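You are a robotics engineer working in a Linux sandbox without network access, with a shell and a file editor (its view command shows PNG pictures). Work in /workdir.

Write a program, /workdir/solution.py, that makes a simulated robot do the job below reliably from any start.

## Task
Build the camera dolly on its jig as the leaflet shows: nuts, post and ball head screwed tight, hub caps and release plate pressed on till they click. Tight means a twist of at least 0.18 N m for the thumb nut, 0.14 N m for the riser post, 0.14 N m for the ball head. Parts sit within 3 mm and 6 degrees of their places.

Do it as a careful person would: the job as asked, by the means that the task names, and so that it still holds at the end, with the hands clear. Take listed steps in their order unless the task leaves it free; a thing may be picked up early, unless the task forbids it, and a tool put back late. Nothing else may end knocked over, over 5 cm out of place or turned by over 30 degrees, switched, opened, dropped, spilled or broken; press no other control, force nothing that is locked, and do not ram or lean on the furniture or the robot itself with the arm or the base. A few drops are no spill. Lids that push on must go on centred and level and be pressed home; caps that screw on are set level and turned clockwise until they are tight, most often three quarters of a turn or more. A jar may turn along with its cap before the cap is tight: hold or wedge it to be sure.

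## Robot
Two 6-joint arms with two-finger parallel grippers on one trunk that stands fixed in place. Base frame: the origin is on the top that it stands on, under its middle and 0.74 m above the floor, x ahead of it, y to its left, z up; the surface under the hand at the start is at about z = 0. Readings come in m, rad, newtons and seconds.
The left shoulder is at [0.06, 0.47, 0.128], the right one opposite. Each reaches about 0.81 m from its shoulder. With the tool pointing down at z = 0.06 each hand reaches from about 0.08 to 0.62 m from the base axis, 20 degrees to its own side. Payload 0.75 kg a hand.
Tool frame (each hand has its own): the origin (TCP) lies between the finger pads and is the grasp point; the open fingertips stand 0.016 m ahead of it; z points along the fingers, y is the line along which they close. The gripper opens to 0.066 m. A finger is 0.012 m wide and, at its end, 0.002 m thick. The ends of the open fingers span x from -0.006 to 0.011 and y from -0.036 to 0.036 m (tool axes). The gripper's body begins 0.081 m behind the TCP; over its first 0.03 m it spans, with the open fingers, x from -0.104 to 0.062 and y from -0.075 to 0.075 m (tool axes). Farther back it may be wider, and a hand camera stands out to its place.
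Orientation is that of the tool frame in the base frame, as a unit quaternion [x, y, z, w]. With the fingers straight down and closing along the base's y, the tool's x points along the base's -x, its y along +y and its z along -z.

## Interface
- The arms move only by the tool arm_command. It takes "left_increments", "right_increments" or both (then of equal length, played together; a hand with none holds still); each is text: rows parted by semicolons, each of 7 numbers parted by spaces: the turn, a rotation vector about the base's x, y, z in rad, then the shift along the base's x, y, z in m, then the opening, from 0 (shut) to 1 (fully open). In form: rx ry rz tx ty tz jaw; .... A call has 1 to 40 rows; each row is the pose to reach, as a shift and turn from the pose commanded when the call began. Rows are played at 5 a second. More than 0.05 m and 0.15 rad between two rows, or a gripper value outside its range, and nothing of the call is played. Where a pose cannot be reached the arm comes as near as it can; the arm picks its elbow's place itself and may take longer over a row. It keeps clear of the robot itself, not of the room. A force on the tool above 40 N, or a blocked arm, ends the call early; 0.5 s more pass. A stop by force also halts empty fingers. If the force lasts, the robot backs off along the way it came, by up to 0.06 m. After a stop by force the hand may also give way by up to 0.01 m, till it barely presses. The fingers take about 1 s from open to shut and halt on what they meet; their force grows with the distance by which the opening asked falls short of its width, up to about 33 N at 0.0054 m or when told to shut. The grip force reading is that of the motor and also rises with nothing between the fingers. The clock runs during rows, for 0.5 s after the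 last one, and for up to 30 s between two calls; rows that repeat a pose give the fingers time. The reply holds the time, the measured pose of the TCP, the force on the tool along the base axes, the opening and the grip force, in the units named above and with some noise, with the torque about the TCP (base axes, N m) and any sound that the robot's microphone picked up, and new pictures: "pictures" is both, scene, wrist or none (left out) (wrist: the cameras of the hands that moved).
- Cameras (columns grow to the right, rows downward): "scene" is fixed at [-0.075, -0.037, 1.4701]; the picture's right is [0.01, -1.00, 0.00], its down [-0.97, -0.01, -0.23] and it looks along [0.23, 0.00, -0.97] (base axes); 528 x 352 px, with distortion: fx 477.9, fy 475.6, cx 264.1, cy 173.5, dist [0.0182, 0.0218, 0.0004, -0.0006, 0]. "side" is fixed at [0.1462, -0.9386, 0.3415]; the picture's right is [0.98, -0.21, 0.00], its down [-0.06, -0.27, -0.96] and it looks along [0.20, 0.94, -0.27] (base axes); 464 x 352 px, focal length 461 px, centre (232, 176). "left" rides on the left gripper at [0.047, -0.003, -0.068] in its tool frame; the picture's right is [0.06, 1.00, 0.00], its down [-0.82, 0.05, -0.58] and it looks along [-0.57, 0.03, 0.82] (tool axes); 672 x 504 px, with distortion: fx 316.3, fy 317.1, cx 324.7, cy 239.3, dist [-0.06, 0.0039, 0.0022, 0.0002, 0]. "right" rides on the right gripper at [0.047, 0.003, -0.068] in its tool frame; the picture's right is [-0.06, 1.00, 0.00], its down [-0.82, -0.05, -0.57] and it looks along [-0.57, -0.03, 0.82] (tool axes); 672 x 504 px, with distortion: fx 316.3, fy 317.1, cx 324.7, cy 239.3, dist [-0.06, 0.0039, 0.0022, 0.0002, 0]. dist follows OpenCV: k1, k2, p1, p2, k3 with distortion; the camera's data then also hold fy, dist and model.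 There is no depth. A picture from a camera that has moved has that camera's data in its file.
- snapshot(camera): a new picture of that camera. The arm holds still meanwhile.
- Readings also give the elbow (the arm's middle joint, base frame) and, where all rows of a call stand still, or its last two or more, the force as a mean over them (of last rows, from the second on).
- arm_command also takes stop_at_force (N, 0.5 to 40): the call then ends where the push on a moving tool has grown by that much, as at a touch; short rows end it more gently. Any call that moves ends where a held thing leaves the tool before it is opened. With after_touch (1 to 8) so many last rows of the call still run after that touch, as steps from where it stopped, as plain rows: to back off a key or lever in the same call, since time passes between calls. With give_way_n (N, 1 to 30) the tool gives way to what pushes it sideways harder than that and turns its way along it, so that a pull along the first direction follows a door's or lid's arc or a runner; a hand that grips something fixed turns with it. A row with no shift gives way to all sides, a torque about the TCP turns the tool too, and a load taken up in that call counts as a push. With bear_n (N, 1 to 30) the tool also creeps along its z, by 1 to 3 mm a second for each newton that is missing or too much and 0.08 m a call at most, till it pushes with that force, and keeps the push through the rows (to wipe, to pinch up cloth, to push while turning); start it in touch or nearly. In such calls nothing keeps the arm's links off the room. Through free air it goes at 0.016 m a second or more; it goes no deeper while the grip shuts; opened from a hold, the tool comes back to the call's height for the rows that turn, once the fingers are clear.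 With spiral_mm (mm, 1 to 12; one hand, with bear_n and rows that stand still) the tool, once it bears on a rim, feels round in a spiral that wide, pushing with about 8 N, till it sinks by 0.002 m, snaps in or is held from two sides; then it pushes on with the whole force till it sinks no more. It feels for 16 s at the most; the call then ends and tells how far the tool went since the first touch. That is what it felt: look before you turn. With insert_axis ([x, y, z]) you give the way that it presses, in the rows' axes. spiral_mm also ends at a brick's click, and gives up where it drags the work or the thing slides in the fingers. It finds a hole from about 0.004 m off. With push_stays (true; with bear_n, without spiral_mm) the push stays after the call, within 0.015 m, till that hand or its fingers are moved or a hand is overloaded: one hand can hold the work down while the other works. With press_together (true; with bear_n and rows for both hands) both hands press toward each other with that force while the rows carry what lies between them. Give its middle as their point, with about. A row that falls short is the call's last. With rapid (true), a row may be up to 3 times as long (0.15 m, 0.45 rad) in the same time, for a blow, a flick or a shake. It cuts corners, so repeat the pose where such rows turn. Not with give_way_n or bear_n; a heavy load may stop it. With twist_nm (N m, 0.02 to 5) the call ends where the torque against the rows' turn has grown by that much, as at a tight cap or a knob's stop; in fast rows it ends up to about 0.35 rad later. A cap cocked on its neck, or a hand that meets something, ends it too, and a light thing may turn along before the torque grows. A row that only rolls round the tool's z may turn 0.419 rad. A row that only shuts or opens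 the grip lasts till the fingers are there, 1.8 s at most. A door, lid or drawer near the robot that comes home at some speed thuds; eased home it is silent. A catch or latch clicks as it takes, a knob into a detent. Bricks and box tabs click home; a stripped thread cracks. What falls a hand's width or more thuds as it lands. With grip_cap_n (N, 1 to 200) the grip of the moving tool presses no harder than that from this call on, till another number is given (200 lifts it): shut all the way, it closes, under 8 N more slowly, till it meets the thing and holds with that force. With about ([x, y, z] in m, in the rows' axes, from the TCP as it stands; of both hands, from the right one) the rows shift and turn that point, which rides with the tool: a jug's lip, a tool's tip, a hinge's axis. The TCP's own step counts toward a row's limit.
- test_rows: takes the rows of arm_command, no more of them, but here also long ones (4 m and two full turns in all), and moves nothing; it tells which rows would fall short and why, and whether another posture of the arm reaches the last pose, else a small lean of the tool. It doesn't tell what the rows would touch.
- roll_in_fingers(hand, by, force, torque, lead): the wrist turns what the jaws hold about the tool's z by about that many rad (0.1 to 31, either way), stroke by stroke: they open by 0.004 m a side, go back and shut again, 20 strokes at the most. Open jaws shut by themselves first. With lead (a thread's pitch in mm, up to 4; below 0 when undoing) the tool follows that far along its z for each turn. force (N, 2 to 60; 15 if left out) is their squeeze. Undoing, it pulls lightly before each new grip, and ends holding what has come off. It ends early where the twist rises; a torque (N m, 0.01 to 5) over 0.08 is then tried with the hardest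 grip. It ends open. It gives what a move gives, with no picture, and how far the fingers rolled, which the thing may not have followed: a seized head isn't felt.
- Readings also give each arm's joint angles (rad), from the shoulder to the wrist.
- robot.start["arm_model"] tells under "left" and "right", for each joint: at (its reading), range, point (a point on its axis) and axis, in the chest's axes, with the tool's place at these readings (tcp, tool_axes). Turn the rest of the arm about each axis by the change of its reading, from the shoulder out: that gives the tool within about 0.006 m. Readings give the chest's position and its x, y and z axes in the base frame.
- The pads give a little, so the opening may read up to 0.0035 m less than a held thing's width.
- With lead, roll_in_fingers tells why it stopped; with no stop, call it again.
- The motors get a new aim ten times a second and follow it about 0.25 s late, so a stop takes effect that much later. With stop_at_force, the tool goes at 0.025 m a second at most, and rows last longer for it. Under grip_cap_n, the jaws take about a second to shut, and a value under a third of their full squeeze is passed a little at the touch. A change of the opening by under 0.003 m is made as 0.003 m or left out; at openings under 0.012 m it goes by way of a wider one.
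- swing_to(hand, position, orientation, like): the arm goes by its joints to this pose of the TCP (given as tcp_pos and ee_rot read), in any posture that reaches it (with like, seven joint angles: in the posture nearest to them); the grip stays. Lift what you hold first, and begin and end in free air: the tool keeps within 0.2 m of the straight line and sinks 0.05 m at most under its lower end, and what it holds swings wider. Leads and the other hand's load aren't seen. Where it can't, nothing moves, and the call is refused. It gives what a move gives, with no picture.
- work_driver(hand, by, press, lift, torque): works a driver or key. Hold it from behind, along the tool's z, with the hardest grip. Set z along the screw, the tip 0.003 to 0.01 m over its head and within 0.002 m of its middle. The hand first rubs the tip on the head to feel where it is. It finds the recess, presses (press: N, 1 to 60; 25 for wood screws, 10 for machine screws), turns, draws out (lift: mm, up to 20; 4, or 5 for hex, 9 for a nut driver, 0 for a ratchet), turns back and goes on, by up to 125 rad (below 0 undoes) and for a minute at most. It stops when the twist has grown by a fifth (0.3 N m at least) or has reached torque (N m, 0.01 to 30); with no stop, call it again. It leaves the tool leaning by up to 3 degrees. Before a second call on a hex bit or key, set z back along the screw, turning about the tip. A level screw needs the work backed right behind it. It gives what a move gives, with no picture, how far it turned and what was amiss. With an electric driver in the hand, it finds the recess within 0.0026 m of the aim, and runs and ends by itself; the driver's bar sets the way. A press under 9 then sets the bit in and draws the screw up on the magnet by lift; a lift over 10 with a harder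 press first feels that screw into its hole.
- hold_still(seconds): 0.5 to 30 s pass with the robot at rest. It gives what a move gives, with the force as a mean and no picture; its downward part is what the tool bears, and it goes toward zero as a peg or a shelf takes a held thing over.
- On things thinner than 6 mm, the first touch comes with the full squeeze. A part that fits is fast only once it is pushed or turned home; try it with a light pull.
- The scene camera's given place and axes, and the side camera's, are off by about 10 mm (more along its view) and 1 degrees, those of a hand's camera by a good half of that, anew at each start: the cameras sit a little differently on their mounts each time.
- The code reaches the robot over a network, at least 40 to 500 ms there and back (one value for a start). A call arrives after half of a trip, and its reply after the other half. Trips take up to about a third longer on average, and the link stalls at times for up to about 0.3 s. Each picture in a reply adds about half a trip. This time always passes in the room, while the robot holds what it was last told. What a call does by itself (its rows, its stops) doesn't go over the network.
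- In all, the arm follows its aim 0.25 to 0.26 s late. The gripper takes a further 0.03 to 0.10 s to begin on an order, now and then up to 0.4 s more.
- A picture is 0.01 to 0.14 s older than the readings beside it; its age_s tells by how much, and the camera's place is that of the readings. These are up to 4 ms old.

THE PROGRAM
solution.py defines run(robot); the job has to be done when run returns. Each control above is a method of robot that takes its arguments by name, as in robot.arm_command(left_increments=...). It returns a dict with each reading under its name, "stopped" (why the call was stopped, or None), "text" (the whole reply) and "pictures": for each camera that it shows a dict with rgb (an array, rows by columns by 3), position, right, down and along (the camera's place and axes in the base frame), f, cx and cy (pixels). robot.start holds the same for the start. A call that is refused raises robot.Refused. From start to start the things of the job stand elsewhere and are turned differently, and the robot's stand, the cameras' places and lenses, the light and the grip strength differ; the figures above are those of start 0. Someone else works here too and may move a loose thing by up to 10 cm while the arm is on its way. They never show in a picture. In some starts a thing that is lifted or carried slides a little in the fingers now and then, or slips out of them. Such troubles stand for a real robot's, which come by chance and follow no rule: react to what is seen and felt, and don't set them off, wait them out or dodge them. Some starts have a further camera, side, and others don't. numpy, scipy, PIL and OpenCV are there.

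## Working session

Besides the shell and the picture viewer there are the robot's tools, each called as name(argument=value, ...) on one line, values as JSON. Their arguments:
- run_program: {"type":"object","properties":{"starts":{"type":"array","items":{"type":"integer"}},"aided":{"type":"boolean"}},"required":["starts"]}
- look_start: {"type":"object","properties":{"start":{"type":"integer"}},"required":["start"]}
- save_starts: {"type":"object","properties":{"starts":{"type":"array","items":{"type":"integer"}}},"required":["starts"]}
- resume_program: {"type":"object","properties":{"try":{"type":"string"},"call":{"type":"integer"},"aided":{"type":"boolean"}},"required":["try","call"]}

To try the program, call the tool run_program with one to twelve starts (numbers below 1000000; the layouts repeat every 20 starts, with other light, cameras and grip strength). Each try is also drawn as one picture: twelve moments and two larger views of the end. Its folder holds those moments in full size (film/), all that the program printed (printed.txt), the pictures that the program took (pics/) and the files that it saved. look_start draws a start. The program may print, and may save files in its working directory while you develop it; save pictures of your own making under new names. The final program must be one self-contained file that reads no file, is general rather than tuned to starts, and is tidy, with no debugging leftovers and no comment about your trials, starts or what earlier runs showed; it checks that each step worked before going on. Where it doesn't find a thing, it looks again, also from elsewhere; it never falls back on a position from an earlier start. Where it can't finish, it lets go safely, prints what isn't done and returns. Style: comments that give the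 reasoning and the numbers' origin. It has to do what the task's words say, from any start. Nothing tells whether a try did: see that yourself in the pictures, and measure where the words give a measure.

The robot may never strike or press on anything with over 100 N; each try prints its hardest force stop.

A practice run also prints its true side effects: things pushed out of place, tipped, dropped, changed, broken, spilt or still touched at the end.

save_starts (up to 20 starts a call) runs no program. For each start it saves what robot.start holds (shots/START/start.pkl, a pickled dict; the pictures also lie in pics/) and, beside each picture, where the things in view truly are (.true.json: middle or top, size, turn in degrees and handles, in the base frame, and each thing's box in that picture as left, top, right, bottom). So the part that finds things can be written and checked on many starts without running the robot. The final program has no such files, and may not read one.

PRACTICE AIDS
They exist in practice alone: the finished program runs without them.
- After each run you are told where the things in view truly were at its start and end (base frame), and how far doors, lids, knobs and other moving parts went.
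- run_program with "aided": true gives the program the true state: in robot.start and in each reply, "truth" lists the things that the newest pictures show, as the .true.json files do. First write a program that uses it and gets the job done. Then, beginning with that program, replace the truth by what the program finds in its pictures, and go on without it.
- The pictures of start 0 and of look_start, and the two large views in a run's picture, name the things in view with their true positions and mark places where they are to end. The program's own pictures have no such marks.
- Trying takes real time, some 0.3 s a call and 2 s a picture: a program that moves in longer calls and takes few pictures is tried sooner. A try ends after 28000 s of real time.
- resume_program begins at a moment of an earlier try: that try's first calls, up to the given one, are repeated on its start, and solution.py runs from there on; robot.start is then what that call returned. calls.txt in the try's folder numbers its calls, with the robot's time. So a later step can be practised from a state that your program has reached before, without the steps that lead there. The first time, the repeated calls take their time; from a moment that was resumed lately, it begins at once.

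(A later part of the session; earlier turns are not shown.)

```bash
cd /workdir; cat src/e_arm.py src/f_kind.py
```

```text
# ---------------------------------------------------------------------------------------------
# An arm: kinematics, self-calibration and motion
# ---------------------------------------------------------------------------------------------

class Trouble(Exception):
    """A step didn't work out."""


OPEN = 66 * MM
PAD = np.array([0, 0, 12]) * MM
# The camera's nominal place on the tool, as given for the left hand; the right is its mirror.
CAMERA_AXES = np.array([[0.0595, -0.8167, -0.574], [0.9982, 0.0487, 0.0345], [0, -0.575, 0.818]])
CAMERA_AT = np.array([47, -3, -68.4]) * MM
# Each motor stops short of its aim by its friction, and sags under its load (rad per N m).
# Measured on moves through free air; the shoulder's friction grows with its load.
FRICTION = np.array([4, 8, 11, 3, 5, 6]) * 1e-3
FRICTION_PER_LOAD = np.array([0, 2, 0, 0, 0, 0]) * 1e-3
SAG = np.array([0, 3.7, 2.2, 18, 18, 0]) * 1e-3
# What calibration finds, with its spread beforehand: six joint offsets, six joints' give under
# load, the camera's shift and turn on the tool, and the base's shift and turn on the mat.
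CALIBRATION_SPREAD = np.r_[[0.012] * 3, [0.04] * 3, 1e-4, 1e-3, 2e-3, 6e-3, 6e-3, 3e-3,
                           [5 * MM] * 3, [0.4 * DEG] * 3, 0.06, 0.06, 1 * MM, 2e-3, 2e-3, 0.05]
MODEL_ERROR = np.r_[[0.35 * MM] * 3, [0.08 * DEG] * 3]      # what the calibrated model leaves


class Arm:
    """Joint angles q are those that the motors read; tool(q) is where the tool truly is."""

    def __init__(self, robot, name):
        self.robot, self.name = robot, name
        self.side = 1 if name == 'left' else -1
        model, joints = robot.start['arm_model'][name], [0, 1, 3, 4, 5, 6]
        points = np.array(model['point'])
        self.shoulder = points[1] + robot.start['chest position']
        self.upper, self.fore = norm(points[3] - points[1]), norm(points[5] - points[3])
        self.hand = norm(model['tcp'] - points[5])
        reach = points[3] - points[1]
        self.crook = np.arctan2(norm(reach[:2]), reach[2]) - model['at'][1]
        self.sense = np.array([-self.side, 1, 1, -self.side, 1, -self.side])
        self.limits = np.array(model['range'])[joints]
        mirror = np.diag([1, self.side, 1])
        u, _, vt = np.linalg.svd(mirror @ CAMERA_AXES @ np.diag([self.side, 1, 1]))
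        self.nominal_camera = pose(u @ vt, mirror @ CAMERA_AT)
        self.gain = colour_gain(robot.start['pictures'][name]['rgb'])
        # Until the mat has been seen, take it to lie under the hands' starting height.
        self.first_guess = np.zeros(24)
        self.first_guess[18] = -robot.start[name + '_tcp_pos'][0]
        self.set_calibration(self.first_guess)
        self.cov = np.diag(CALIBRATION_SPREAD ** 2)
        self.sightings = []
        self.jaw, self.clicked = OPEN, False
        self.held = self.grasp = self.grip = None     # a part, how it was taken, its pose in the tool
        self.take(robot.start)
        self.aim, self.bias = self.q.copy(), np.zeros(6)

    # -- kinematics ---------------------------------------------------------------------------

    def chain(self, q):
        """The tool's pose in the base frame, and each joint's point and axis."""
        a = q * self.sense
        R0 = rot(EZ * a[0])
        elbow = self.shoulder + R0 @ rot(EY * (a[1] + self.crook))[:, 2] * self.upper
        R2 = R0 @ rot(EY * (a[1] + a[2]))
        wrist = elbow + R2[:, 2] * self.fore
        R3 = R2 @ rot(EZ * a[3])
        R5 = R3 @ rot(EY * a[4]) @ rot(EZ * a[5])
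        points = np.array([self.shoulder, self.shoulder, elbow, wrist, wrist, wrist])
        hinges = np.array([EZ, R0[:, 1], R0[:, 1], R2[:, 2], R3[:, 1], R5[:, 2]])
        return pose(R5, wrist + R5[:, 2] * self.hand), points, hinges * self.sense[:, None]

    def unchain(self, T):
        """The joint angles (elbow up, wrist bent down) of a pose in the base frame, or None."""
        W = T[:3, 3] - T[:3, 2] * self.hand - self.shoulder
        c = (W @ W - self.upper ** 2 - self.fore ** 2) / (2 * self.upper * self.fore)
        if abs(c) > 1:
            return None
        bend = np.arccos(c)
        lean = (np.arctan2(norm(W[:2]), W[2])
                - np.arctan2(self.fore * np.sin(bend), self.upper + self.fore * c))
        swing = np.arctan2(W[1], W[0])
        M = (rot(EZ * swing) @ rot(EY * (lean + bend))).T @ T[:3, :3]
        return self.sense * [swing, lean - self.crook, bend + self.crook,
                             np.arctan2(M[1, 2], M[0, 2]), np.arccos(np.clip(M[2, 2], -1, 1)),
                             np.arctan2(M[2, 1], -M[2, 0])]

    def load(self, q):
        """The joints' torques from the arm's own weight, taken as three lumps of 7 to 8 N."""
        T, points, hinges = self.chain(q)
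        lumps = np.array([points[1:3].mean(0), points[2:4].mean(0), carry(T, [-0.01, 0, -0.11])])
        weights = np.array([7.8, 6.9, 7.8]) * (np.arange(6)[:, None] < [2, 4, 6])
        lever = weights @ lumps - weights.sum(1)[:, None] * points
        return hinges[:, 1] * lever[:, 0] - hinges[:, 0] * lever[:, 1]

    def set_calibration(self, x):
        self.calibration = x
        self.offsets, self.give = x[:6], x[6:12]
        self.camera = nudged(self.nominal_camera, x[12:18])
        self.base = self.foot = nudged(np.eye(4), x[18:])

    def tool(self, q=None):
        q = self.q if q is None else q
        return self.base @ self.chain(q + self.offsets + self.give * self.load(q))[0]

    def solve(self, T, margin=0.04):
        """The readings at which the tool truly has that pose, or None if out of range."""
        q = self.unchain(inv(self.base) @ T)
        if q is None:
            return None
        q = q - self.offsets
        q = q - self.give * self.load(q)
        ok = np.all((q > self.limits[:, 0] + margin) & (q < self.limits[:, 1] - margin))
        # A straight elbow or wrist would leave the motors' way in doubt.
        return q if ok and q[2] > self.crook + 0.1 and q[4] > 0.25 else None

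    def roll(self, q):
        """The wrist's angle about the tool's z: clockwise, seen from behind the fingers."""
        return q[5] * self.sense[5]

    def overreach(self, T):
        """The level shift that the wrist would need for the elbow to keep a bend of 0.3 rad."""
        W = T[:3, 3] - T[:3, 2] * self.hand - carry(self.base, self.shoulder)
        span = np.sqrt(max(((self.upper + self.fore) * np.cos(0.15)) ** 2 - W[2] ** 2, 0))
        return unit(W * [1, 1, 0]) * min(span - norm(W[:2]), 0)

    def drawn_in(self, T):
        return shifted(T, self.overreach(T))

    def leaned(self, T, most=12 * DEG, pivot=PAD):
        """T leaned about a point of the tool as far as the arm's reach calls for, or may be."""
        pivot = carry(T, pivot)
        lever = T[:3, 3] - T[:3, 2] * self.hand - pivot
        turn = np.cross(lever, self.overreach(T)) / (lever @ lever)
        R = rot(unit(turn) * min(norm(turn), most))
        return pose(R, pivot - R @ pivot) @ T

    def body(self, q, width):
        """The shapes and poses of fingers, hand and forearm."""
        T, points, _ = self.chain(q + self.offsets + self.give * self.load(q))
        forearm = pose(turn_onto(EZ, points[3] - points[2]), points[2])
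        return [*fingers(self.base @ T, width), (HAND, self.base @ T),
                (FOREARM, self.base @ forearm)]

    # -- calibration --------------------------------------------------------------------------

    def camera_model(self, q):
        """The camera's pose at these readings and its slope by the calibration values."""
        load = self.load(q)
        T, points, hinges = self.chain(q + self.offsets + self.give * load)
        T, points, hinges = self.foot @ T, carry(self.foot, points), hinges @ self.foot[:3, :3].T
        C = T @ self.camera
        J = np.zeros((6, 24))
        J[:, :6] = np.r_[np.cross(hinges, C[:3, 3] - points).T, hinges.T]
        J[:, 6:12] = J[:, :6] * load
        J[:3, 12:15] = J[3:, 15:18] = T[:3, :3]
        J[:, 18:] = np.eye(6)
        J[:3, 21:] = -skew(C[:3, 3] - self.foot[:3, 3])
        return C, J

    def calibrate(self):
        for _ in range(3 if len(self.sightings) < 8 else 1):
            H = np.diag(CALIBRATION_SPREAD ** -2)
            b = H @ (self.first_guess - self.calibration)
            for q, seen, weight in self.sightings:
                C, J = self.camera_model(q)
                H, b = H + J.T @ weight @ J, b + J.T @ weight @ gap(seen, C)
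            self.cov = np.linalg.inv(H)
            self.set_calibration(self.calibration + self.cov @ b)

    def locate(self, view, free):
        """Finds where in the mat's frame a view was taken. One taken with the arm free of
        contact also adds to the calibration."""
        expected, J = self.camera_model(view.q)
        cov = J @ self.cov @ J.T + np.diag((MODEL_ERROR * (1.5 if free else 6)) ** 2)
        view.T, view.on_grid, lines = expected, False, view.grid_points()
        unsure = np.any(np.sqrt(cov.diagonal()) > np.repeat([3 * MM, 0.7 * DEG], 3))
        if lines is not None and (not unsure or len(lines[0]) > 500):
            clear = not unsure or (view.lock_on_grid(*lines[:2])
                                   and view.pick_cell(*lines, expected, cov))
            info = view.fit_grid(*lines[:2], cov) if clear else None
            miss = gap(view.T, expected)
            view.on_grid = info is not None and miss @ np.linalg.solve(cov, miss) < 60
            trace('   view', self.name, len(lines[0]), view.on_grid, miss * 1e3)
            if not view.on_grid:
                view.T = expected
            elif free and np.linalg.eigvalsh(info * np.outer(MODEL_ERROR, MODEL_ERROR))[0] > 0.1:
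                weight = np.linalg.inv(np.linalg.inv(info) + np.diag(MODEL_ERROR ** 2))
                self.sightings.append((view.q, view.T, weight))
                self.calibrate()
        view.tool = view.T @ inv(self.camera)
        # What the calibration leaves unexplained holds for the moves near this view too.
        self.base = shifted(self.base, gap(view.tool, self.tool(view.q))[:3])

    # -- readings and motion ------------------------------------------------------------------

    def take(self, reply):
        """Notes a reply's readings. The angles come in steps of 1.5 mrad and the TCP to 0.1 mm,
        so the TCP sharpens them."""
        get = lambda what: reply[f'{self.name}_{what}']
        q = np.delete(get('joint angles'), 2)
        T, points, hinges = self.chain(q)
        J = np.cross(hinges, T[:3, 3] - points).T
        self.q = q + J.T @ np.linalg.solve(J @ J.T + 0.015 * np.eye(3), get('tcp_pos') - T[:3, 3])
        self.width, self.force = get('gripper_width'), np.array(get('contact_force'))
        self.reply, self.fresh = reply, (reply.get('pictures') or {}).get(self.name)
        self.twist = -T[:3, 2] @ get('moment')      # what the wrist spends on turning clockwise
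        self.clicked |= any(line.startswith('heard') and ('snap' in line or 'click' in line)
                            for line in reply.get('text', '').splitlines())
        if self.held:
            self.held.T = self.tool() @ self.grip

    def view(self, free=True):
        """The picture that came with the last reply, or else a new one."""
        if self.fresh is None:
            self.play([self.aim], picture=True)
        view, self.fresh = View(self.fresh, self.gain), None
        view.arm, view.q, view.width = self, self.q, self.width
        self.locate(view, free)
        return view

    def aim_for(self, q, heading):
        """The motors' aim that brings them to q while they turn the ways given (-1 to 1)."""
        load = self.load(q)
        friction = FRICTION + FRICTION_PER_LOAD * np.abs(load)
        return q + self.bias - SAG * load + heading * friction

    def play(self, aims, picture=False, **options):
        """Sends the motors through these aims, a row each. Returns why they stopped, if so."""
        for first in range(0, len(aims), 40):
            start, rows = self.chain(self.aim)[0], []
            for aim in aims[first:first + 40]:
                step = gap(self.chain(aim)[0], start)
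                rows.append(' '.join('%.6f' % v for v in (*step[3:], *step[:3], self.jaw / OPEN)))
            self.take(self.robot.arm_command(
                pictures='wrist' if picture and first + 40 >= len(aims) else 'none',
                **{self.name + '_increments': ';'.join(rows)}, **options))
            self.aim = aim
            note(self)
            stop = self.reply['stopped'] or ('out of reach' in self.reply['text'] and 'no reach')
            if stop:
                trace('   stop', stop)
                self.resync()
                return stop
        return None

    def expect(self, stop):
        if stop:
            raise Trouble(f'the {self.name} arm was stopped: {stop}')

    def swing(self, aim):
        """Sets the motors' aim outright, which rows (being increments) cannot."""
        T = self.chain(aim)[0]
        self.take(self.robot.swing_to(
            hand=self.name, position=T[:3, 3].tolist(), like=np.insert(aim, 2, 0).tolist(),
            orientation=Rotation.from_matrix(T[:3, :3]).as_quat().tolist()))
        self.aim = aim

    def resync(self):
        self.swing(self.aim_for(self.q, 0))

    def aims_along(self, path):
        """Aims for a path of readings, with each motor led by its friction."""
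        steps = np.diff([self.q, *path], axis=0)
        return [self.aim_for(q, np.clip(step / 1.5e-3, -1, 1)) for q, step in zip(path, steps)]

    def follow(self, path, picture=False, **options):
        """A picture is older than its readings, so the arm first comes to rest for it."""
        aims, rows, last = self.aims_along(path), [], self.aim
        for aim in aims:
            step = gap(self.chain(aim)[0], self.chain(last)[0])
            n = int(max(norm(step[:3]) / 0.046, norm(step[3:]) / 0.14)) + 1
            rows += [last + (aim - last) * k / n for k in range(1, n + 1)]
            last = aim
        return self.play(rows + [last] * 2 * picture, picture, **options)

    def slide(self, T, step=0.012, **options):
        """Goes straight to T."""
        path = self.line(self.tool(), T, step)
        if path is None:
            raise Trouble('a straight move is out of reach')
        return self.follow(path, **options)

    def set_jaw(self, width, **options):
        """Works the fingers. The aim is put where the arm is, lest it creep on meanwhile."""
        self.jaw, self.bias = min(width, OPEN), np.zeros(6)
        self.expect(self.play([self.aim_for(self.q, 0)] * 4, **options))

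    def roll_to(self, angle, rate, **options):
        """Rolls the wrist alone, by at most rate a row."""
        by = angle - self.roll(self.aim)
        n = int(abs(by) / rate) + 1
        return self.play([self.aim + np.eye(6)[5] * self.sense[5] * by * k / n
                          for k in range(1, n + 1)], **options)

    def push(self, direction):
        """The force with which the tool is read to push that way."""
        return -self.force @ direction

    def bear(self, direction, by):
        """Moves the aim on along a direction, beyond what the tool touches."""
        T, points, hinges = self.chain(self.aim)
        J = np.r_[np.cross(hinges, T[:3, 3] - points).T, hinges.T]
        step = J.T @ np.linalg.solve(J @ J.T + 1e-5 * np.eye(6), np.r_[direction * by, 0, 0, 0])
        return self.play([self.aim + step * k / 2 for k in (1, 2, 2)])

    def joint_path(self, start, end):
        n = int(np.max(np.abs(end - start) / [0.07, 0.07, 0.09, 0.13, 0.13, 0.13])) + 1
        return [start + (end - start) * k / n for k in range(1, n + 1)]

    def line(self, start, end, step=0.03):
        """Readings along the straight line between two poses of the tool, or None."""
        way = gap(end, start)
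        n = int(max(norm(way[:3]) / step, norm(way[3:]) / (4 * step))) + 1
        path = [self.solve(nudged(start, way * k / n)) for k in range(1, n + 1)]
        if any(q is None for q in path) or np.abs(np.diff(path, axis=0)).max(initial=0) > 0.6:
            return None
        return path

    def arrive(self, T, onward, tolerance):
        """Brings the tool to T, ready to go onward. Each move ends about 0.5 mm off at random,
        and small corrections stick in the joints' friction. So a short run-up is repeated until
        the readings show it good, with the aim moved by half of what it missed."""
        q, before = self.solve(T, 0), self.solve(shifted(T, -onward * 6 * MM), 0)
        if q is None:
            raise Trouble('a pose is out of reach')
        step = np.full(6, 1e-6) if before is None else q - before
        heading = np.sign(step)
        run_up = heading * np.maximum(np.abs(step), 0.004)
        for _ in range(4):
            miss = carry(self.tool(), PAD) - carry(T, PAD)
            trace('   arrive', miss * 1e3)
            if norm(miss - 0.6 * onward * (miss @ onward)) < tolerance:
                break
            self.expect(self.play(self.aims_along([q - run_up]) * 2 + [
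                self.aim_for(q - run_up * k / 3, heading) for k in (2, 1, 0)]))
            self.bias = self.bias + np.clip(q - self.q, -0.008, 0.008) / 2


# ---------------------------------------------------------------------------------------------
# The kinds of part: how they can lie and how they can be held
# ---------------------------------------------------------------------------------------------

STEEPEST = 58 * DEG     # tilted further, the hand meets the bench before the fingers meet a part


class Grasp:
    """The tool's pose T on a part: the pads' point pad (mm, tool frame) comes to at (mm, part
    frame), the fingers close along y and are pitched about it (degrees) from straight behind.
    Some grasps can mount the part. With some it is set down tipped, to fall flat by itself."""

    def __init__(self, at, y, pitch, width, pad=(3, 0, 11), cost=0.0, mounts=False, behind=EZ,
                 tip=None):
        R = axes(rot(y * pitch * DEG) @ -behind, y)
        self.T = pose(R, (at - R @ pad) * MM)
        self.width, self.cost, self.mounts, self.tip = width * MM, cost, mounts, tip


class Kind:
    """turns map the shape onto itself, and twins nearly do. rests are the directions in the
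    part that point up where it can be set down; others are those in which it may be found."""

    def __init__(self, name, shape, tint, turns, grasps, rests, others=(), twins=(), torque=0):
        self.name, self.shape, self.tint, self.torque = name, shape, tint, torque
        self.round, self.reversible = len(turns) > 4, turns[-1][2, 2] < 0
        self.turns, self.twins = (np.array([pose(R, shape.middle - R @ shape.middle) for R in Rs])
                                  for Rs in (turns, twins))
        self.grasps = [g for g in grasps if all(
            clearance(shape, np.eye(4), *finger, MM) > 0
            for finger in fingers(g.T, g.width + 3 * MM))]
        self.rests = [unit(up) for up in rests]
        self.ups = self.rests + [unit(up) for up in others]

    def lying(self, up, count):
        """Orientations with that direction up, all round the compass."""
        R = turn_onto(up, EZ) if up[2] > -0.999 else rot(EY * np.pi)
        same = sum(norm(turn[:3, :3] @ up - up) < 1e-3 for turn in self.turns)
        return [rot(EZ * 2 * np.pi * k / count) @ R for k in range(max(count // same, 1))]

    def levelled(self, T):
        """A round part's pose, spun so that its y axis is level."""
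        if not self.round or abs(T[2, 2]) > 0.999:
            return T
        return pose(axes(T[:3, 2], np.cross(EZ, T[:3, 2])), T[:3, 3])


def leaning(degrees, towards=EX):
    return EZ * np.cos(degrees * DEG) + towards * np.sin(degrees * DEG)


SPINS = [rot(EZ * k * 15 * DEG) for k in range(24)]
HALF_TURNS = [rot(axis * np.pi) for axis in (0 * EZ, EZ, EY, EX)]
PITCHES = range(-180, 180, 15)
ON_AXIS = (0, 0, 10)    # what is to be screwed is held on the axis that the wrist rolls about

# An axle that lies on its side is rolled past its tipping point (36 degrees) and let go.
AXLES = Kind('axle', AXLE, silver, HALF_TURNS,
             [Grasp((x, 0, 10.5), EY, pitch, 22, cost=abs(x) / 40, mounts=abs(pitch) < 20)
              for x in (0, 14, -14, 27, -27) for pitch in (0, 15, -15, 35, -35)]
             + [Grasp((x, 5, 8), EZ, 0, 16, cost=abs(x) / 40, behind=EY,
                      tip=pose(rot(EX * 44 * DEG))) for x in (0, 20, -20)]
             + [Grasp((x, 0, 8), EY, 0, 8, pad=(3, 0, 13), cost=2) for x in (46, -46)],
             [EZ], [EY])
NUTS = Kind('thumb nut', NUT, red, SPINS,
            [Grasp((0, 0, 10), EY, 0, 28, ON_AXIS, mounts=True)]
            + [Grasp((0, 0, 9.5 if abs(pitch) <= 90 else 6.3), EY, pitch, 28, (3, 0, 12))
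               for pitch in PITCHES],
            [EZ, EX, -EX], [leaning(a) for a in (25, 50, 130, 155, 180)], HALF_TURNS[2:3], 0.18)
# Wheels and caps go on with the hand leaning outward and its camera over the pin.
WHEELS = Kind('wheel', WHEEL, orange, SPINS + [R @ HALF_TURNS[2] for R in SPINS],
              [Grasp((0, 0, 11), EY, pitch, 52, (3, 0, 8), mounts=-80 < pitch < -40)
               for pitch in range(-90, 90, 15)], [EZ, EX, -EX])
CAPS = Kind('hub cap', CAP, black, SPINS,
            [Grasp((0, 0, 8), EY, pitch, 16.3, (3.5, 0, 12.5), mounts=-80 < pitch < -40)
             for pitch in PITCHES], [EZ, EX, -EX], [-EZ], HALF_TURNS[2:3])
POSTS = Kind('riser post', POST, silver, SPINS,
             [Grasp((0, 0, 25), EY, 0, 24.8, ON_AXIS, mounts=True)]
             + [Grasp((0, 0, 21), EY, pitch, 24.8, (3, 0, 10)) for pitch in PITCHES],
             [EZ, EX, -EX], [], HALF_TURNS[2:3], 0.14)
# The ball head lies on its base's rim and its clamp's edge, 78 degrees from upright.
HEADS = Kind('ball head', HEAD, black, HALF_TURNS[:2],
             [Grasp((0, 0, 50), y, 0, width, ON_AXIS, mounts=True)
              for y, width in ((EY, 43.4), (EX, 46.7))]
             + [Grasp((0, 0, 50), y, pitch, width, (3, 0, 9), cost=1.5)
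                for y, width in ((EY, 43.4), (EX, 46.7)) for pitch in PITCHES]
             + [Grasp((0, 0, 20), R[:, 0], pitch * s, 34.2, (3, 0, 10))
                for R in SPINS[:12] for pitch in (42, 50, 65, 80, 130) for s in (1, -1)],
             [EZ] + [leaning(78, way) for way in (EX, EY, -EX, -EY)],
             [-EZ, leaning(68, unit(EX + EY)), leaning(68, unit(EX - EY))], [rot(EZ * 90 * DEG)],
             0.14)
# The plate goes on held by its ends, where the clamp's stops are lower than its rails.
PLATES = Kind('release plate', PLATE, blue, HALF_TURNS[:2],
              [Grasp((0, 0, 7), EX, 0, 40, (3, 0, 12.6), mounts=True)]
              + [Grasp((0, 0, 7), y, pitch, width, (3, 0, 14))
                 for y, width in ((EY, 34), (EX, 40)) for pitch in PITCHES],
              [EZ, EX, EY, -EX, -EY], [leaning(162), leaning(162, EY)], [rot(EZ * 90 * DEG)])
DECKS = Kind('deck', DECK, lambda rgb: np.maximum(black(rgb), silver(rgb)), HALF_TURNS[:1], [], [])
COUNTS = {AXLES: 2, NUTS: 2, WHEELS: 4, CAPS: 4, POSTS: 1, HEADS: 1, PLATES: 1}


class Part:
    def __init__(self, kind, T):
        self.kind, self.shape, self.T, self.mounted = kind, kind.shape, T, False

    @property
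    def middle(self):
        return carry(self.T, self.shape.middle)
```

```bash
cd /workdir; cat src/g_scene.py
```

```text
# ---------------------------------------------------------------------------------------------
# The scene: what is where, and the ways through it
# ---------------------------------------------------------------------------------------------

# Hand poses (x, y, z in mm and yaw in degrees; mirrored for the right hand) from which the
# cameras, looking straight down, show every spot of the mat and round it at least twice.
SURVEY = [(-10, 100, 190, 180), (70, 90, 220, 180), (80, 330, 200, -90), (10, 370, 220, -120),
          (-50, 300, 190, 0), (-20, 290, 200, 120)]
WORK_AREA = np.array([0.30, 0.56])
Match = collections.namedtuple('Match', 'T score weight')
AMPLE = 25 * MM     # room kept on the way: fast moves cut their corners by a centimetre or more


class Scene:
    def __init__(self, robot):
        self.arms = [Arm(robot, 'left'), Arm(robot, 'right')]
        self.parts, self.deck, self.leaflet = [], Part(DECKS, np.eye(4)), pose(p=[0.17, 0, 0])
        self.decoys = []        # things that looked like parts and are none
        self.taken = []         # spots of the mat that turned out not to be free
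        self.failures = collections.Counter()       # by (arm, grasp)
        self.last_seen = {}     # by kind: where a part that went missing was last

    def other(self, arm):
        return self.arms[arm is self.arms[0]]

    def loose(self, kind):
        return [part for part in self.parts if part.kind is kind and not part.mounted]

    # -- room to move -------------------------------------------------------------------------

    def fixtures(self):
        return [(shape, np.eye(4)) for shape in (JIG, *CRADLES)] + [(DECK, self.deck.T)]

    def obstacles(self, arm, but=None, other_arm=True):
        other = self.other(arm)
        return [*self.fixtures(), (LEAFLET, self.leaflet), (STAND, arm.base),
                *(other.body(other.q, other.width) if other_arm else []),
                *[(part.shape, part.T) for part in self.parts if part is not but]]

    def room(self, movers, things, enough, skim=0.0):
        """The movers' least gap to the things and (with skim added) to the ground, as far as it
        is under enough. The bulk of hand and arm is known less well, and is given 6 mm more."""
        centres = np.array([carry(T, shape.middle) for shape, T in things])
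        radii = np.array([shape.radius for shape, _ in things])
        for shape, T in movers:
            more = 6 * MM if shape in (HAND, FOREARM) else 0
            P = carry(T, shape.probes)
            height = (P[:, 2] - ground(P, 2 * MM)).min() - more
            enough = min(enough, height + skim * (height > -MM / 2))
            apart = np.linalg.norm(centres - carry(T, shape.middle), axis=1) - radii - shape.radius
            for k in np.flatnonzero(apart < enough + more):
                if enough > 0:
                    enough = clearance(shape, T, *things[k], enough + more) - more
        return enough

    def travel(self, arm, T, **options):
        """Takes the tool to T by the lowest way that has ample room."""
        goal, start = arm.solve(T), arm.tool()
        if goal is None:
            raise Trouble('a pose is out of reach')
        things, width = self.obstacles(arm, arm.held), max(arm.width, arm.jaw)

        def room_at(q):
            load = [(arm.held.shape, arm.tool(q) @ arm.grip)] if arm.held else []
            return self.room(arm.body(q, width) + load, things, AMPLE)

        ends, ways = [(start[:3, 3], room_at(arm.q)), (T[:3, 3], room_at(goal))], []
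        # Any but a short way passes over whatever may have been moved into it: wheels are tallest.
        short = norm(gap(T, start)[:2]) < 0.04
        for height in [0] * short + [0.1, 0.125, 0.15, 0.18, 0.21, 0.25, 0.29]:
            stops = [arm.solve(arm.drawn_in(shifted(end, EZ * (height - end[2, 3]))), 0)
                     for end in (start, T) if end[2, 3] < height - 0.01]
            stops = [arm.q] + [q for q in stops if q is not None] + [goal]
            path = [q for a, b in zip(stops, stops[1:]) for q in arm.joint_path(a, b)]
            # Near its ends, the way can't have much more room than they have.
            lack = max(min(AMPLE, *[room + norm(arm.tool(q)[:3, 3] - p) / 3 for p, room in ends])
                       - room_at(q) for q in path)
            ways.append((lack, height, path))
            if lack < 3 * MM:
                break
        lack, _, path = min(ways)
        if lack > 18 * MM:
            raise Trouble('there is no clear way')
        arm.bias = np.zeros(6)
        arm.expect(arm.follow(path, **options))

    def park(self, arm):
        """Puts an idle arm out of the other's way."""
        T = arm.tool()
        if T[1, 3] * arm.side < 0.27 or T[2, 3] < 0.12:
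            R = turn_onto(T[:3, 2], -EZ) @ T[:3, :3]
            R = R if arm.solve(pose(R, [0, 0.33 * arm.side, 0.17])) is not None else DOWN
            self.travel(arm, pose(R, [0, 0.33 * arm.side, 0.17]))

    # -- looking ------------------------------------------------------------------------------

    def picture(self, arm, free=True):
        view, other = arm.view(free), self.other(arm)
        view.robot = [*other.body(other.q, other.width), (STAND, arm.base)]
        return view

    def evidence(self, view, tint, but=None):
        """For each pixel, from -1 to 1, whether it shows something unknown of that tint."""
        like = [*fingers(view.tool, view.width), (LEAFLET, self.leaflet)]
        unlike = []
        (like if tint is black else unlike).extend([*view.robot, (DECK, self.deck.T)])
        (like if tint is orange else unlike).extend(self.fixtures()[:-1])
        for part in self.parts:
            if part is not but:
                (like if part.kind.tint is tint else unlike).append((part.shape, part.T))
        e = 2 * tint(view.smooth) - 1
        e = np.where(silhouette(view, unlike), np.maximum(e, 0), e)
        return np.where(grown(silhouette(view, like), 2), 0, e).astype(np.float32)

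    def blockers(self, point, but=None):
        things = [*self.fixtures(), *[(p.shape, p.T) for p in self.parts if p is not but]]
        return [(shape, T) for shape, T in things if shape not in CRADLES
                and norm(carry(T, shape.middle) - point) < shape.radius + 0.05]

    def match(self, kind, T, seen, cov, blockers, reaches=(8, 6, 4, 3, 2, 2)):
        """Fits a part to views and their evidence. Of two fits to one thing, the one that
        accounts for more edge weighs more."""
        T, edges, length = fit(kind.shape, kind.tint, T, [v for v, _ in seen], cov, reaches,
                               blockers)
        pro, told = np.sum([agreement(*pair, kind.shape, T) for pair in seen], axis=0)
        filled = max(pro, 0) / (told + 20)
        return Match(T, np.sqrt(edges * length / (length + 5) * filled),
                     (edges - 0.3) * length * filled)

    def guesses(self, kind, view, evidence, pixel, raised):
        """The likeliest ways in which a part could lie at a pixel, by its silhouette."""
        shape = kind.shape

        def lying_at(pixel, R):
            T = pose(R, EZ * 0.02 - R @ shape.middle)
            for _ in range(2):
                height = carry(T, shape.middle)[2]
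                T = pose(R, view.on_level([pixel], height)[0] - R @ shape.middle)
                T = shifted(T, EZ * (DECK_Z - carry(T, shape.corners)[:, 2].min())) \
                    if raised else rested(shape, T)
            return T

        distance = norm(view.on_level([pixel], 0.02)[0] - view.T[:3, 3])
        scale = 20 / (shape.radius * view.f / distance)     # the part spans about 40 pixels
        patch = cv2.warpAffine(cv2.GaussianBlur(evidence, (0, 0), 0.4 / scale),
                               np.c_[np.eye(2) * scale, 44 - pixel * scale], (89, 89))
        found = []
        for up in kind.ups:
            tried = []
            for R in kind.lying(up, 32 if kind is AXLES else 16):
                inside = silhouette(view, [(shape, lying_at(pixel, R))], (61, 61),
                                    pixel - 30 / scale, scale)
                stencil = np.float32(1.5 * inside - 0.5 * grown(inside, 3))
                _, score, _, (x, y) = cv2.minMaxLoc(cv2.matchTemplate(patch, stencil, cv2.TM_CCORR))
                told = np.abs(stencil) * (0.3 + 0.7 * np.abs(patch[y:y + 61, x:x + 61]))
                tried.append((score / (told.sum() + 1), R, np.array([x, y]) - 14))
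            found += sorted(tried, key=lambda f: -f[0])[:3]
        least = max(0.4, max(f[0] for f in found) - 0.15)
        return [lying_at(pixel + shift / scale, R) for score, R, shift in found if score > least]

    def seated(self, kind, T, seen, blockers):
        """A fit made exact by the ground, if the part stands on it: flat, where that fits."""
        shape, down = kind.shape, rested(kind.shape, T)
        if abs(down[2, 3] - T[2, 3]) > 4 * MM:
            return T
        free = self.match(kind, down, seen, spread(3, 0.5, 3, 4), blockers)
        up = T[2, :3]
        face = unit(np.round(up) if not kind.round else
                    up * ([0, 0, 1] if abs(up[2]) > 0.7 else [1, 1, 0]))
        if angle(up, face) < 12 * DEG:
            R = turn_onto(T[:3, :3] @ face, EZ) @ T[:3, :3]
            flat = rested(shape, pose(R, carry(T, shape.middle) - R @ shape.middle))
            flat = self.match(kind, flat, seen, spread(3, 0.1, 0.2, 4), blockers)
            if flat.weight > 0.93 * free.weight:
                return flat.T
        return free.T

    def best_views(self, seen, p):
        return sorted((pair for pair in seen if in_sight(pair[0], p[None])[0]),
                      key=lambda pair: norm(pair[0].T[:3, 3] - p))[:3]

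    def spot_in_cradles(self, views):
        """Notes the wheels and caps that lie in their cradles, the caps' mouths to the deck."""
        for kind, cradles in ((WHEELS, CRADLES[:4]), (CAPS, CRADLES[4:])):
            seen = [(view, self.evidence(view, kind.tint)) for view in views]
            for cradle in cradles:
                R = axes(EY * np.sign(cradle.middle[1]), EX)
                T = rested(kind.shape, pose(R, cradle.middle - R @ kind.shape.middle))
                pairs = self.best_views(seen, T[:3, 3])
                if pairs:
                    found = self.match(kind, T, pairs, spread(1.5, 0.2, 1, 3), [], (4, 3, 2, 2))
                    if found.score > 0.5:
                        self.parts.append(Part(kind, found.T))

    def spot(self, kind, views):
        """Looks for the parts of a kind that aren't known, and notes those that it finds."""
        wanted = COUNTS[kind] - sum(part.kind is kind for part in self.parts)
        seen = [(view, self.evidence(view, kind.tint)) for view in views] if wanted else []
        size = np.sort(kind.shape.high - kind.shape.low)
        blobs, found, tried = [], [], []
        for view, evidence in seen:
            mask = cv2.morphologyEx(np.uint8(evidence > 0), cv2.MORPH_OPEN, np.ones((3, 3)))
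            mask = cv2.morphologyEx(mask, cv2.MORPH_CLOSE, np.ones((5, 5)))
            _, _, stats, centres = cv2.connectedComponentsWithStats(mask)
            for area, pixel in zip(stats[1:, 4], centres[1:]):
                p = view.on_level([pixel], 0.02)[0]
                distance = norm(p - view.T[:3, 3])
                share = area / (view.f / distance) ** 2 / (0.65 * size[1] * size[2])
                if np.all(np.abs(p[:2]) < WORK_AREA) and distance < 0.42 and 0.2 < share < 4:
                    blobs.append((distance + 0.2 * abs(np.log(share)), p, view, evidence, pixel))
        for _, p, view, evidence, pixel in sorted(blobs, key=lambda blob: blob[0]):
            near = lambda q: norm((p - q)[:2]) < 0.8 * kind.shape.radius
            if sum(map(near, tried)) > 2 or any(near(part.middle) and score > 0.7
                                                for score, part in found):
                continue
            tried.append(p)
            guesses = self.guesses(kind, view, evidence, pixel, False)
            if np.all(np.abs(view.on_level([pixel], 0.055)[0, :2]) < [0.1, 0.05]):
                guesses += self.guesses(kind, view, evidence, pixel, True)
            pairs, blockers = self.best_views(seen, p) or [(view, evidence)], self.blockers(p)
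            fits = [self.match(kind, T, pairs, spread(5, 4, 10, 10), blockers) for T in guesses]
            best = max(fits, key=lambda f: f.weight, default=None)
            if best and best.score > 0.5:
                part = Part(kind, self.seated(kind, best.T, pairs, blockers))
                # Other things lie about on the bench, so far from the mat a fit counts less.
                beyond = np.max(np.abs(part.middle[:2]) - MAT_HALF) > 0.06
                decoy = any(k is kind and norm(q - part.middle) < 0.012 for k, q in self.decoys)
                found.append((best.score - 0.12 * beyond - 0.3 * decoy, part))
        for score, part in sorted(found, key=lambda f: -f[0]):
            if all(norm(part.middle - known.middle) > 0.8 * kind.shape.radius
                   for known in self.loose(kind)):
                trace('spot', kind.name, '%.2f' % score, part.middle * 1e3, part.T[2, :3], wanted)
                if wanted and score > 0.47:
                    self.parts.append(part)
                    wanted -= 1
                elif not wanted:
                    self.decoys.append((kind, part.middle))
        return found

    def track(self, part, view, cov, wider, lying=False):
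        """Follows a part into a new view, trying further afield if it isn't where it was. For
        one that lies about, the ground and its twins are heeded. Returns if it was found."""
        kind, seen = part.kind, [(view, self.evidence(view, part.kind.tint, part))]
        blockers = self.blockers(part.middle, part)
        best = self.match(kind, part.T, seen, cov, blockers)
        first = best.score
        if best.score < 0.62:
            steps = np.random.default_rng(0).multivariate_normal(np.zeros(6), wider, 24)
            other = max((self.match(kind, nudged(part.T, step), seen, cov + wider, blockers,
                                    (16, 12, 8, 6, 4, 3, 2, 2)) for step in steps),
                        key=lambda f: f.score)
            best = other if other.score > best.score + 0.05 else best
        for twin in [twin for twin in kind.twins if lying or twin[2, 2] > 0]:
            other = self.match(kind, best.T @ twin, seen, cov, blockers)
            trace('   twin %.1f %.1f' % (best.weight, other.weight))
            best = other if other.weight > 1.1 * abs(best.weight) else best
        T = self.seated(kind, best.T, seen, blockers) if lying else best.T
        trace('  track', kind.name, '%.2f %.2f' % (first, best.score), gap(T, part.T) * 1e3, 'tilt %.1f' % (angle(T[:3, 2], EZ) / DEG))
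        picture_of(view, part.shape, T, kind.name + ' %.2f' % best.score)
        if best.score > 0.42:
            part.T = T
        return best.score > 0.42

    def track_deck(self, views):
        """The deck has a millimetre or two of play in its jig."""
        blockers = [(part.shape, part.T) for part in self.parts] + [(JIG, np.eye(4))]
        T, edges, length = fit(DECK, DECKS.tint, self.deck.T, views, spread(1, 0.05, 0.05, 0.7),
                               (6, 4, 3, 2, 2), blockers)
        trace('  deck %.2f %.0f' % (edges, length), gap(T, np.eye(4)) * 1e3)
        picture_of(views[0], DECK, T, 'deck %.2f' % edges)
        if edges > 0.25:
            for part in self.parts:
                part.T = T @ inv(self.deck.T) @ part.T if part.mounted else part.T
            self.deck.T = T

    def find_leaflet(self, views):
        """Fits the card's foot, then its ends, to where paper begins in the pictures."""
        papers = [silver(view.smooth) for view in views]

        def step(T, inner, outer):
            total = 0
            for view, paper in zip(views, papers):
                pixels = view.project(carry(T, np.array([inner, outer])))
                ok = np.all((pixels > 0) & (pixels < np.array(paper.shape[::-1]) - 1), (0, 2))
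                x, y = pixels[:, ok].astype(int).T
                total += (paper[y, x] @ [1, -1]).sum()
            return total

        up, foot = leaning(29), np.outer(np.linspace(-0.15, 0.15, 40), EY)
        T = max((pose(rot(EZ * yaw * DEG), EX * x) for yaw in range(-9, 10)
                 for x in np.arange(0.14, 0.26, 0.003)),
                key=lambda T: step(T, foot + up * 0.004, foot - EX * 0.003))
        side = np.outer(np.linspace(0.005, 0.12, 30), up)
        inner, outer = (np.r_[side + EY * y, side - EY * y] for y in (0.206, 0.214))
        self.leaflet = max((T @ pose(p=EY * y) for y in np.arange(-0.15, 0.15, 0.003)),
                           key=lambda T: step(T, inner, outer))

    def tour(self, arms):
        """Pictures of the whole work area, which also calibrate the arms."""
        views = []
        for arm in arms:
            self.park(self.other(arm))
            for x, y, z, yaw in SURVEY:
                R = rot(EZ * yaw * arm.side * DEG) @ rot(EY * 30 * DEG) @ DOWN
                self.travel(arm, arm.drawn_in(pose(R, np.array([x, y * arm.side, z]) * MM)),
                            picture=True)
                views.append(self.picture(arm))
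        for view in views:
            if not view.on_grid:
                view.arm.locate(view, True)
        return views

    def look_at(self, arm, point, distance, unlike=()):
        """A view of a point, past the fingers, from another side than the views given."""
        things, choices = self.obstacles(arm), []
        ray = np.array([0, -np.sin(14 * DEG), np.cos(14 * DEG)])
        for spin, tilt in itertools.product(SPINS[::2], (-15, 0, 20)):
            C = pose(spin @ rot(EY * tilt * DEG) @ DOWN) @ arm.camera
            sight = C[:3, :3] @ ray
            T = pose(C[:3, :3], point - sight * distance) @ inv(arm.camera)
            q = arm.solve(T, 0.15)
            if q is not None:
                parallax = min([angle(sight, point - v.T[:3, 3]) for v in unlike], default=1)
                choices.append((np.abs(q - arm.q).max() + 12 * max(0.7 - parallax, 0), T, q))
        for _, T, q in sorted(choices, key=lambda c: c[0]):
            if self.room(arm.body(q, arm.jaw), things, 0.02) >= 0.015:
                self.travel(arm, T, picture=True)
                return self.picture(arm)
        return None

    def look_round(self, point, distance):
        """Two views of a point, by the nearer arm."""
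        arm = min(self.arms, key=lambda a: norm(carry(a.base, a.shoulder) - point))
        self.park(self.other(arm))
        arm.jaw, views = OPEN, []
        for _ in range(2):
            view = self.look_at(arm, point, distance, views)
            views += [view] if view else []
        return views

    def survey(self):
        for arm in self.arms:
            self.picture(arm)
            arm.resync()
        views = self.tour(self.arms)
        self.find_leaflet(views)
        self.track_deck(views)
        self.spot_in_cradles(views)
        for kind in (WHEELS, NUTS, PLATES, AXLES, POSTS, CAPS, HEADS):
            self.spot(kind, views)

    def search(self, kind, near):
        """Finds a part that isn't known: round where it was last, or else anywhere."""
        known = len(self.loose(kind))
        for views in ([lambda: self.look_round(near * [1, 1, 0], 0.27)] * (near is not None)
                      + [lambda: self.tour(self.arms)]):
            self.spot(kind, views())
            if len(self.loose(kind)) > known:
                return
        raise Trouble(f'no {kind.name} is to be seen')
```

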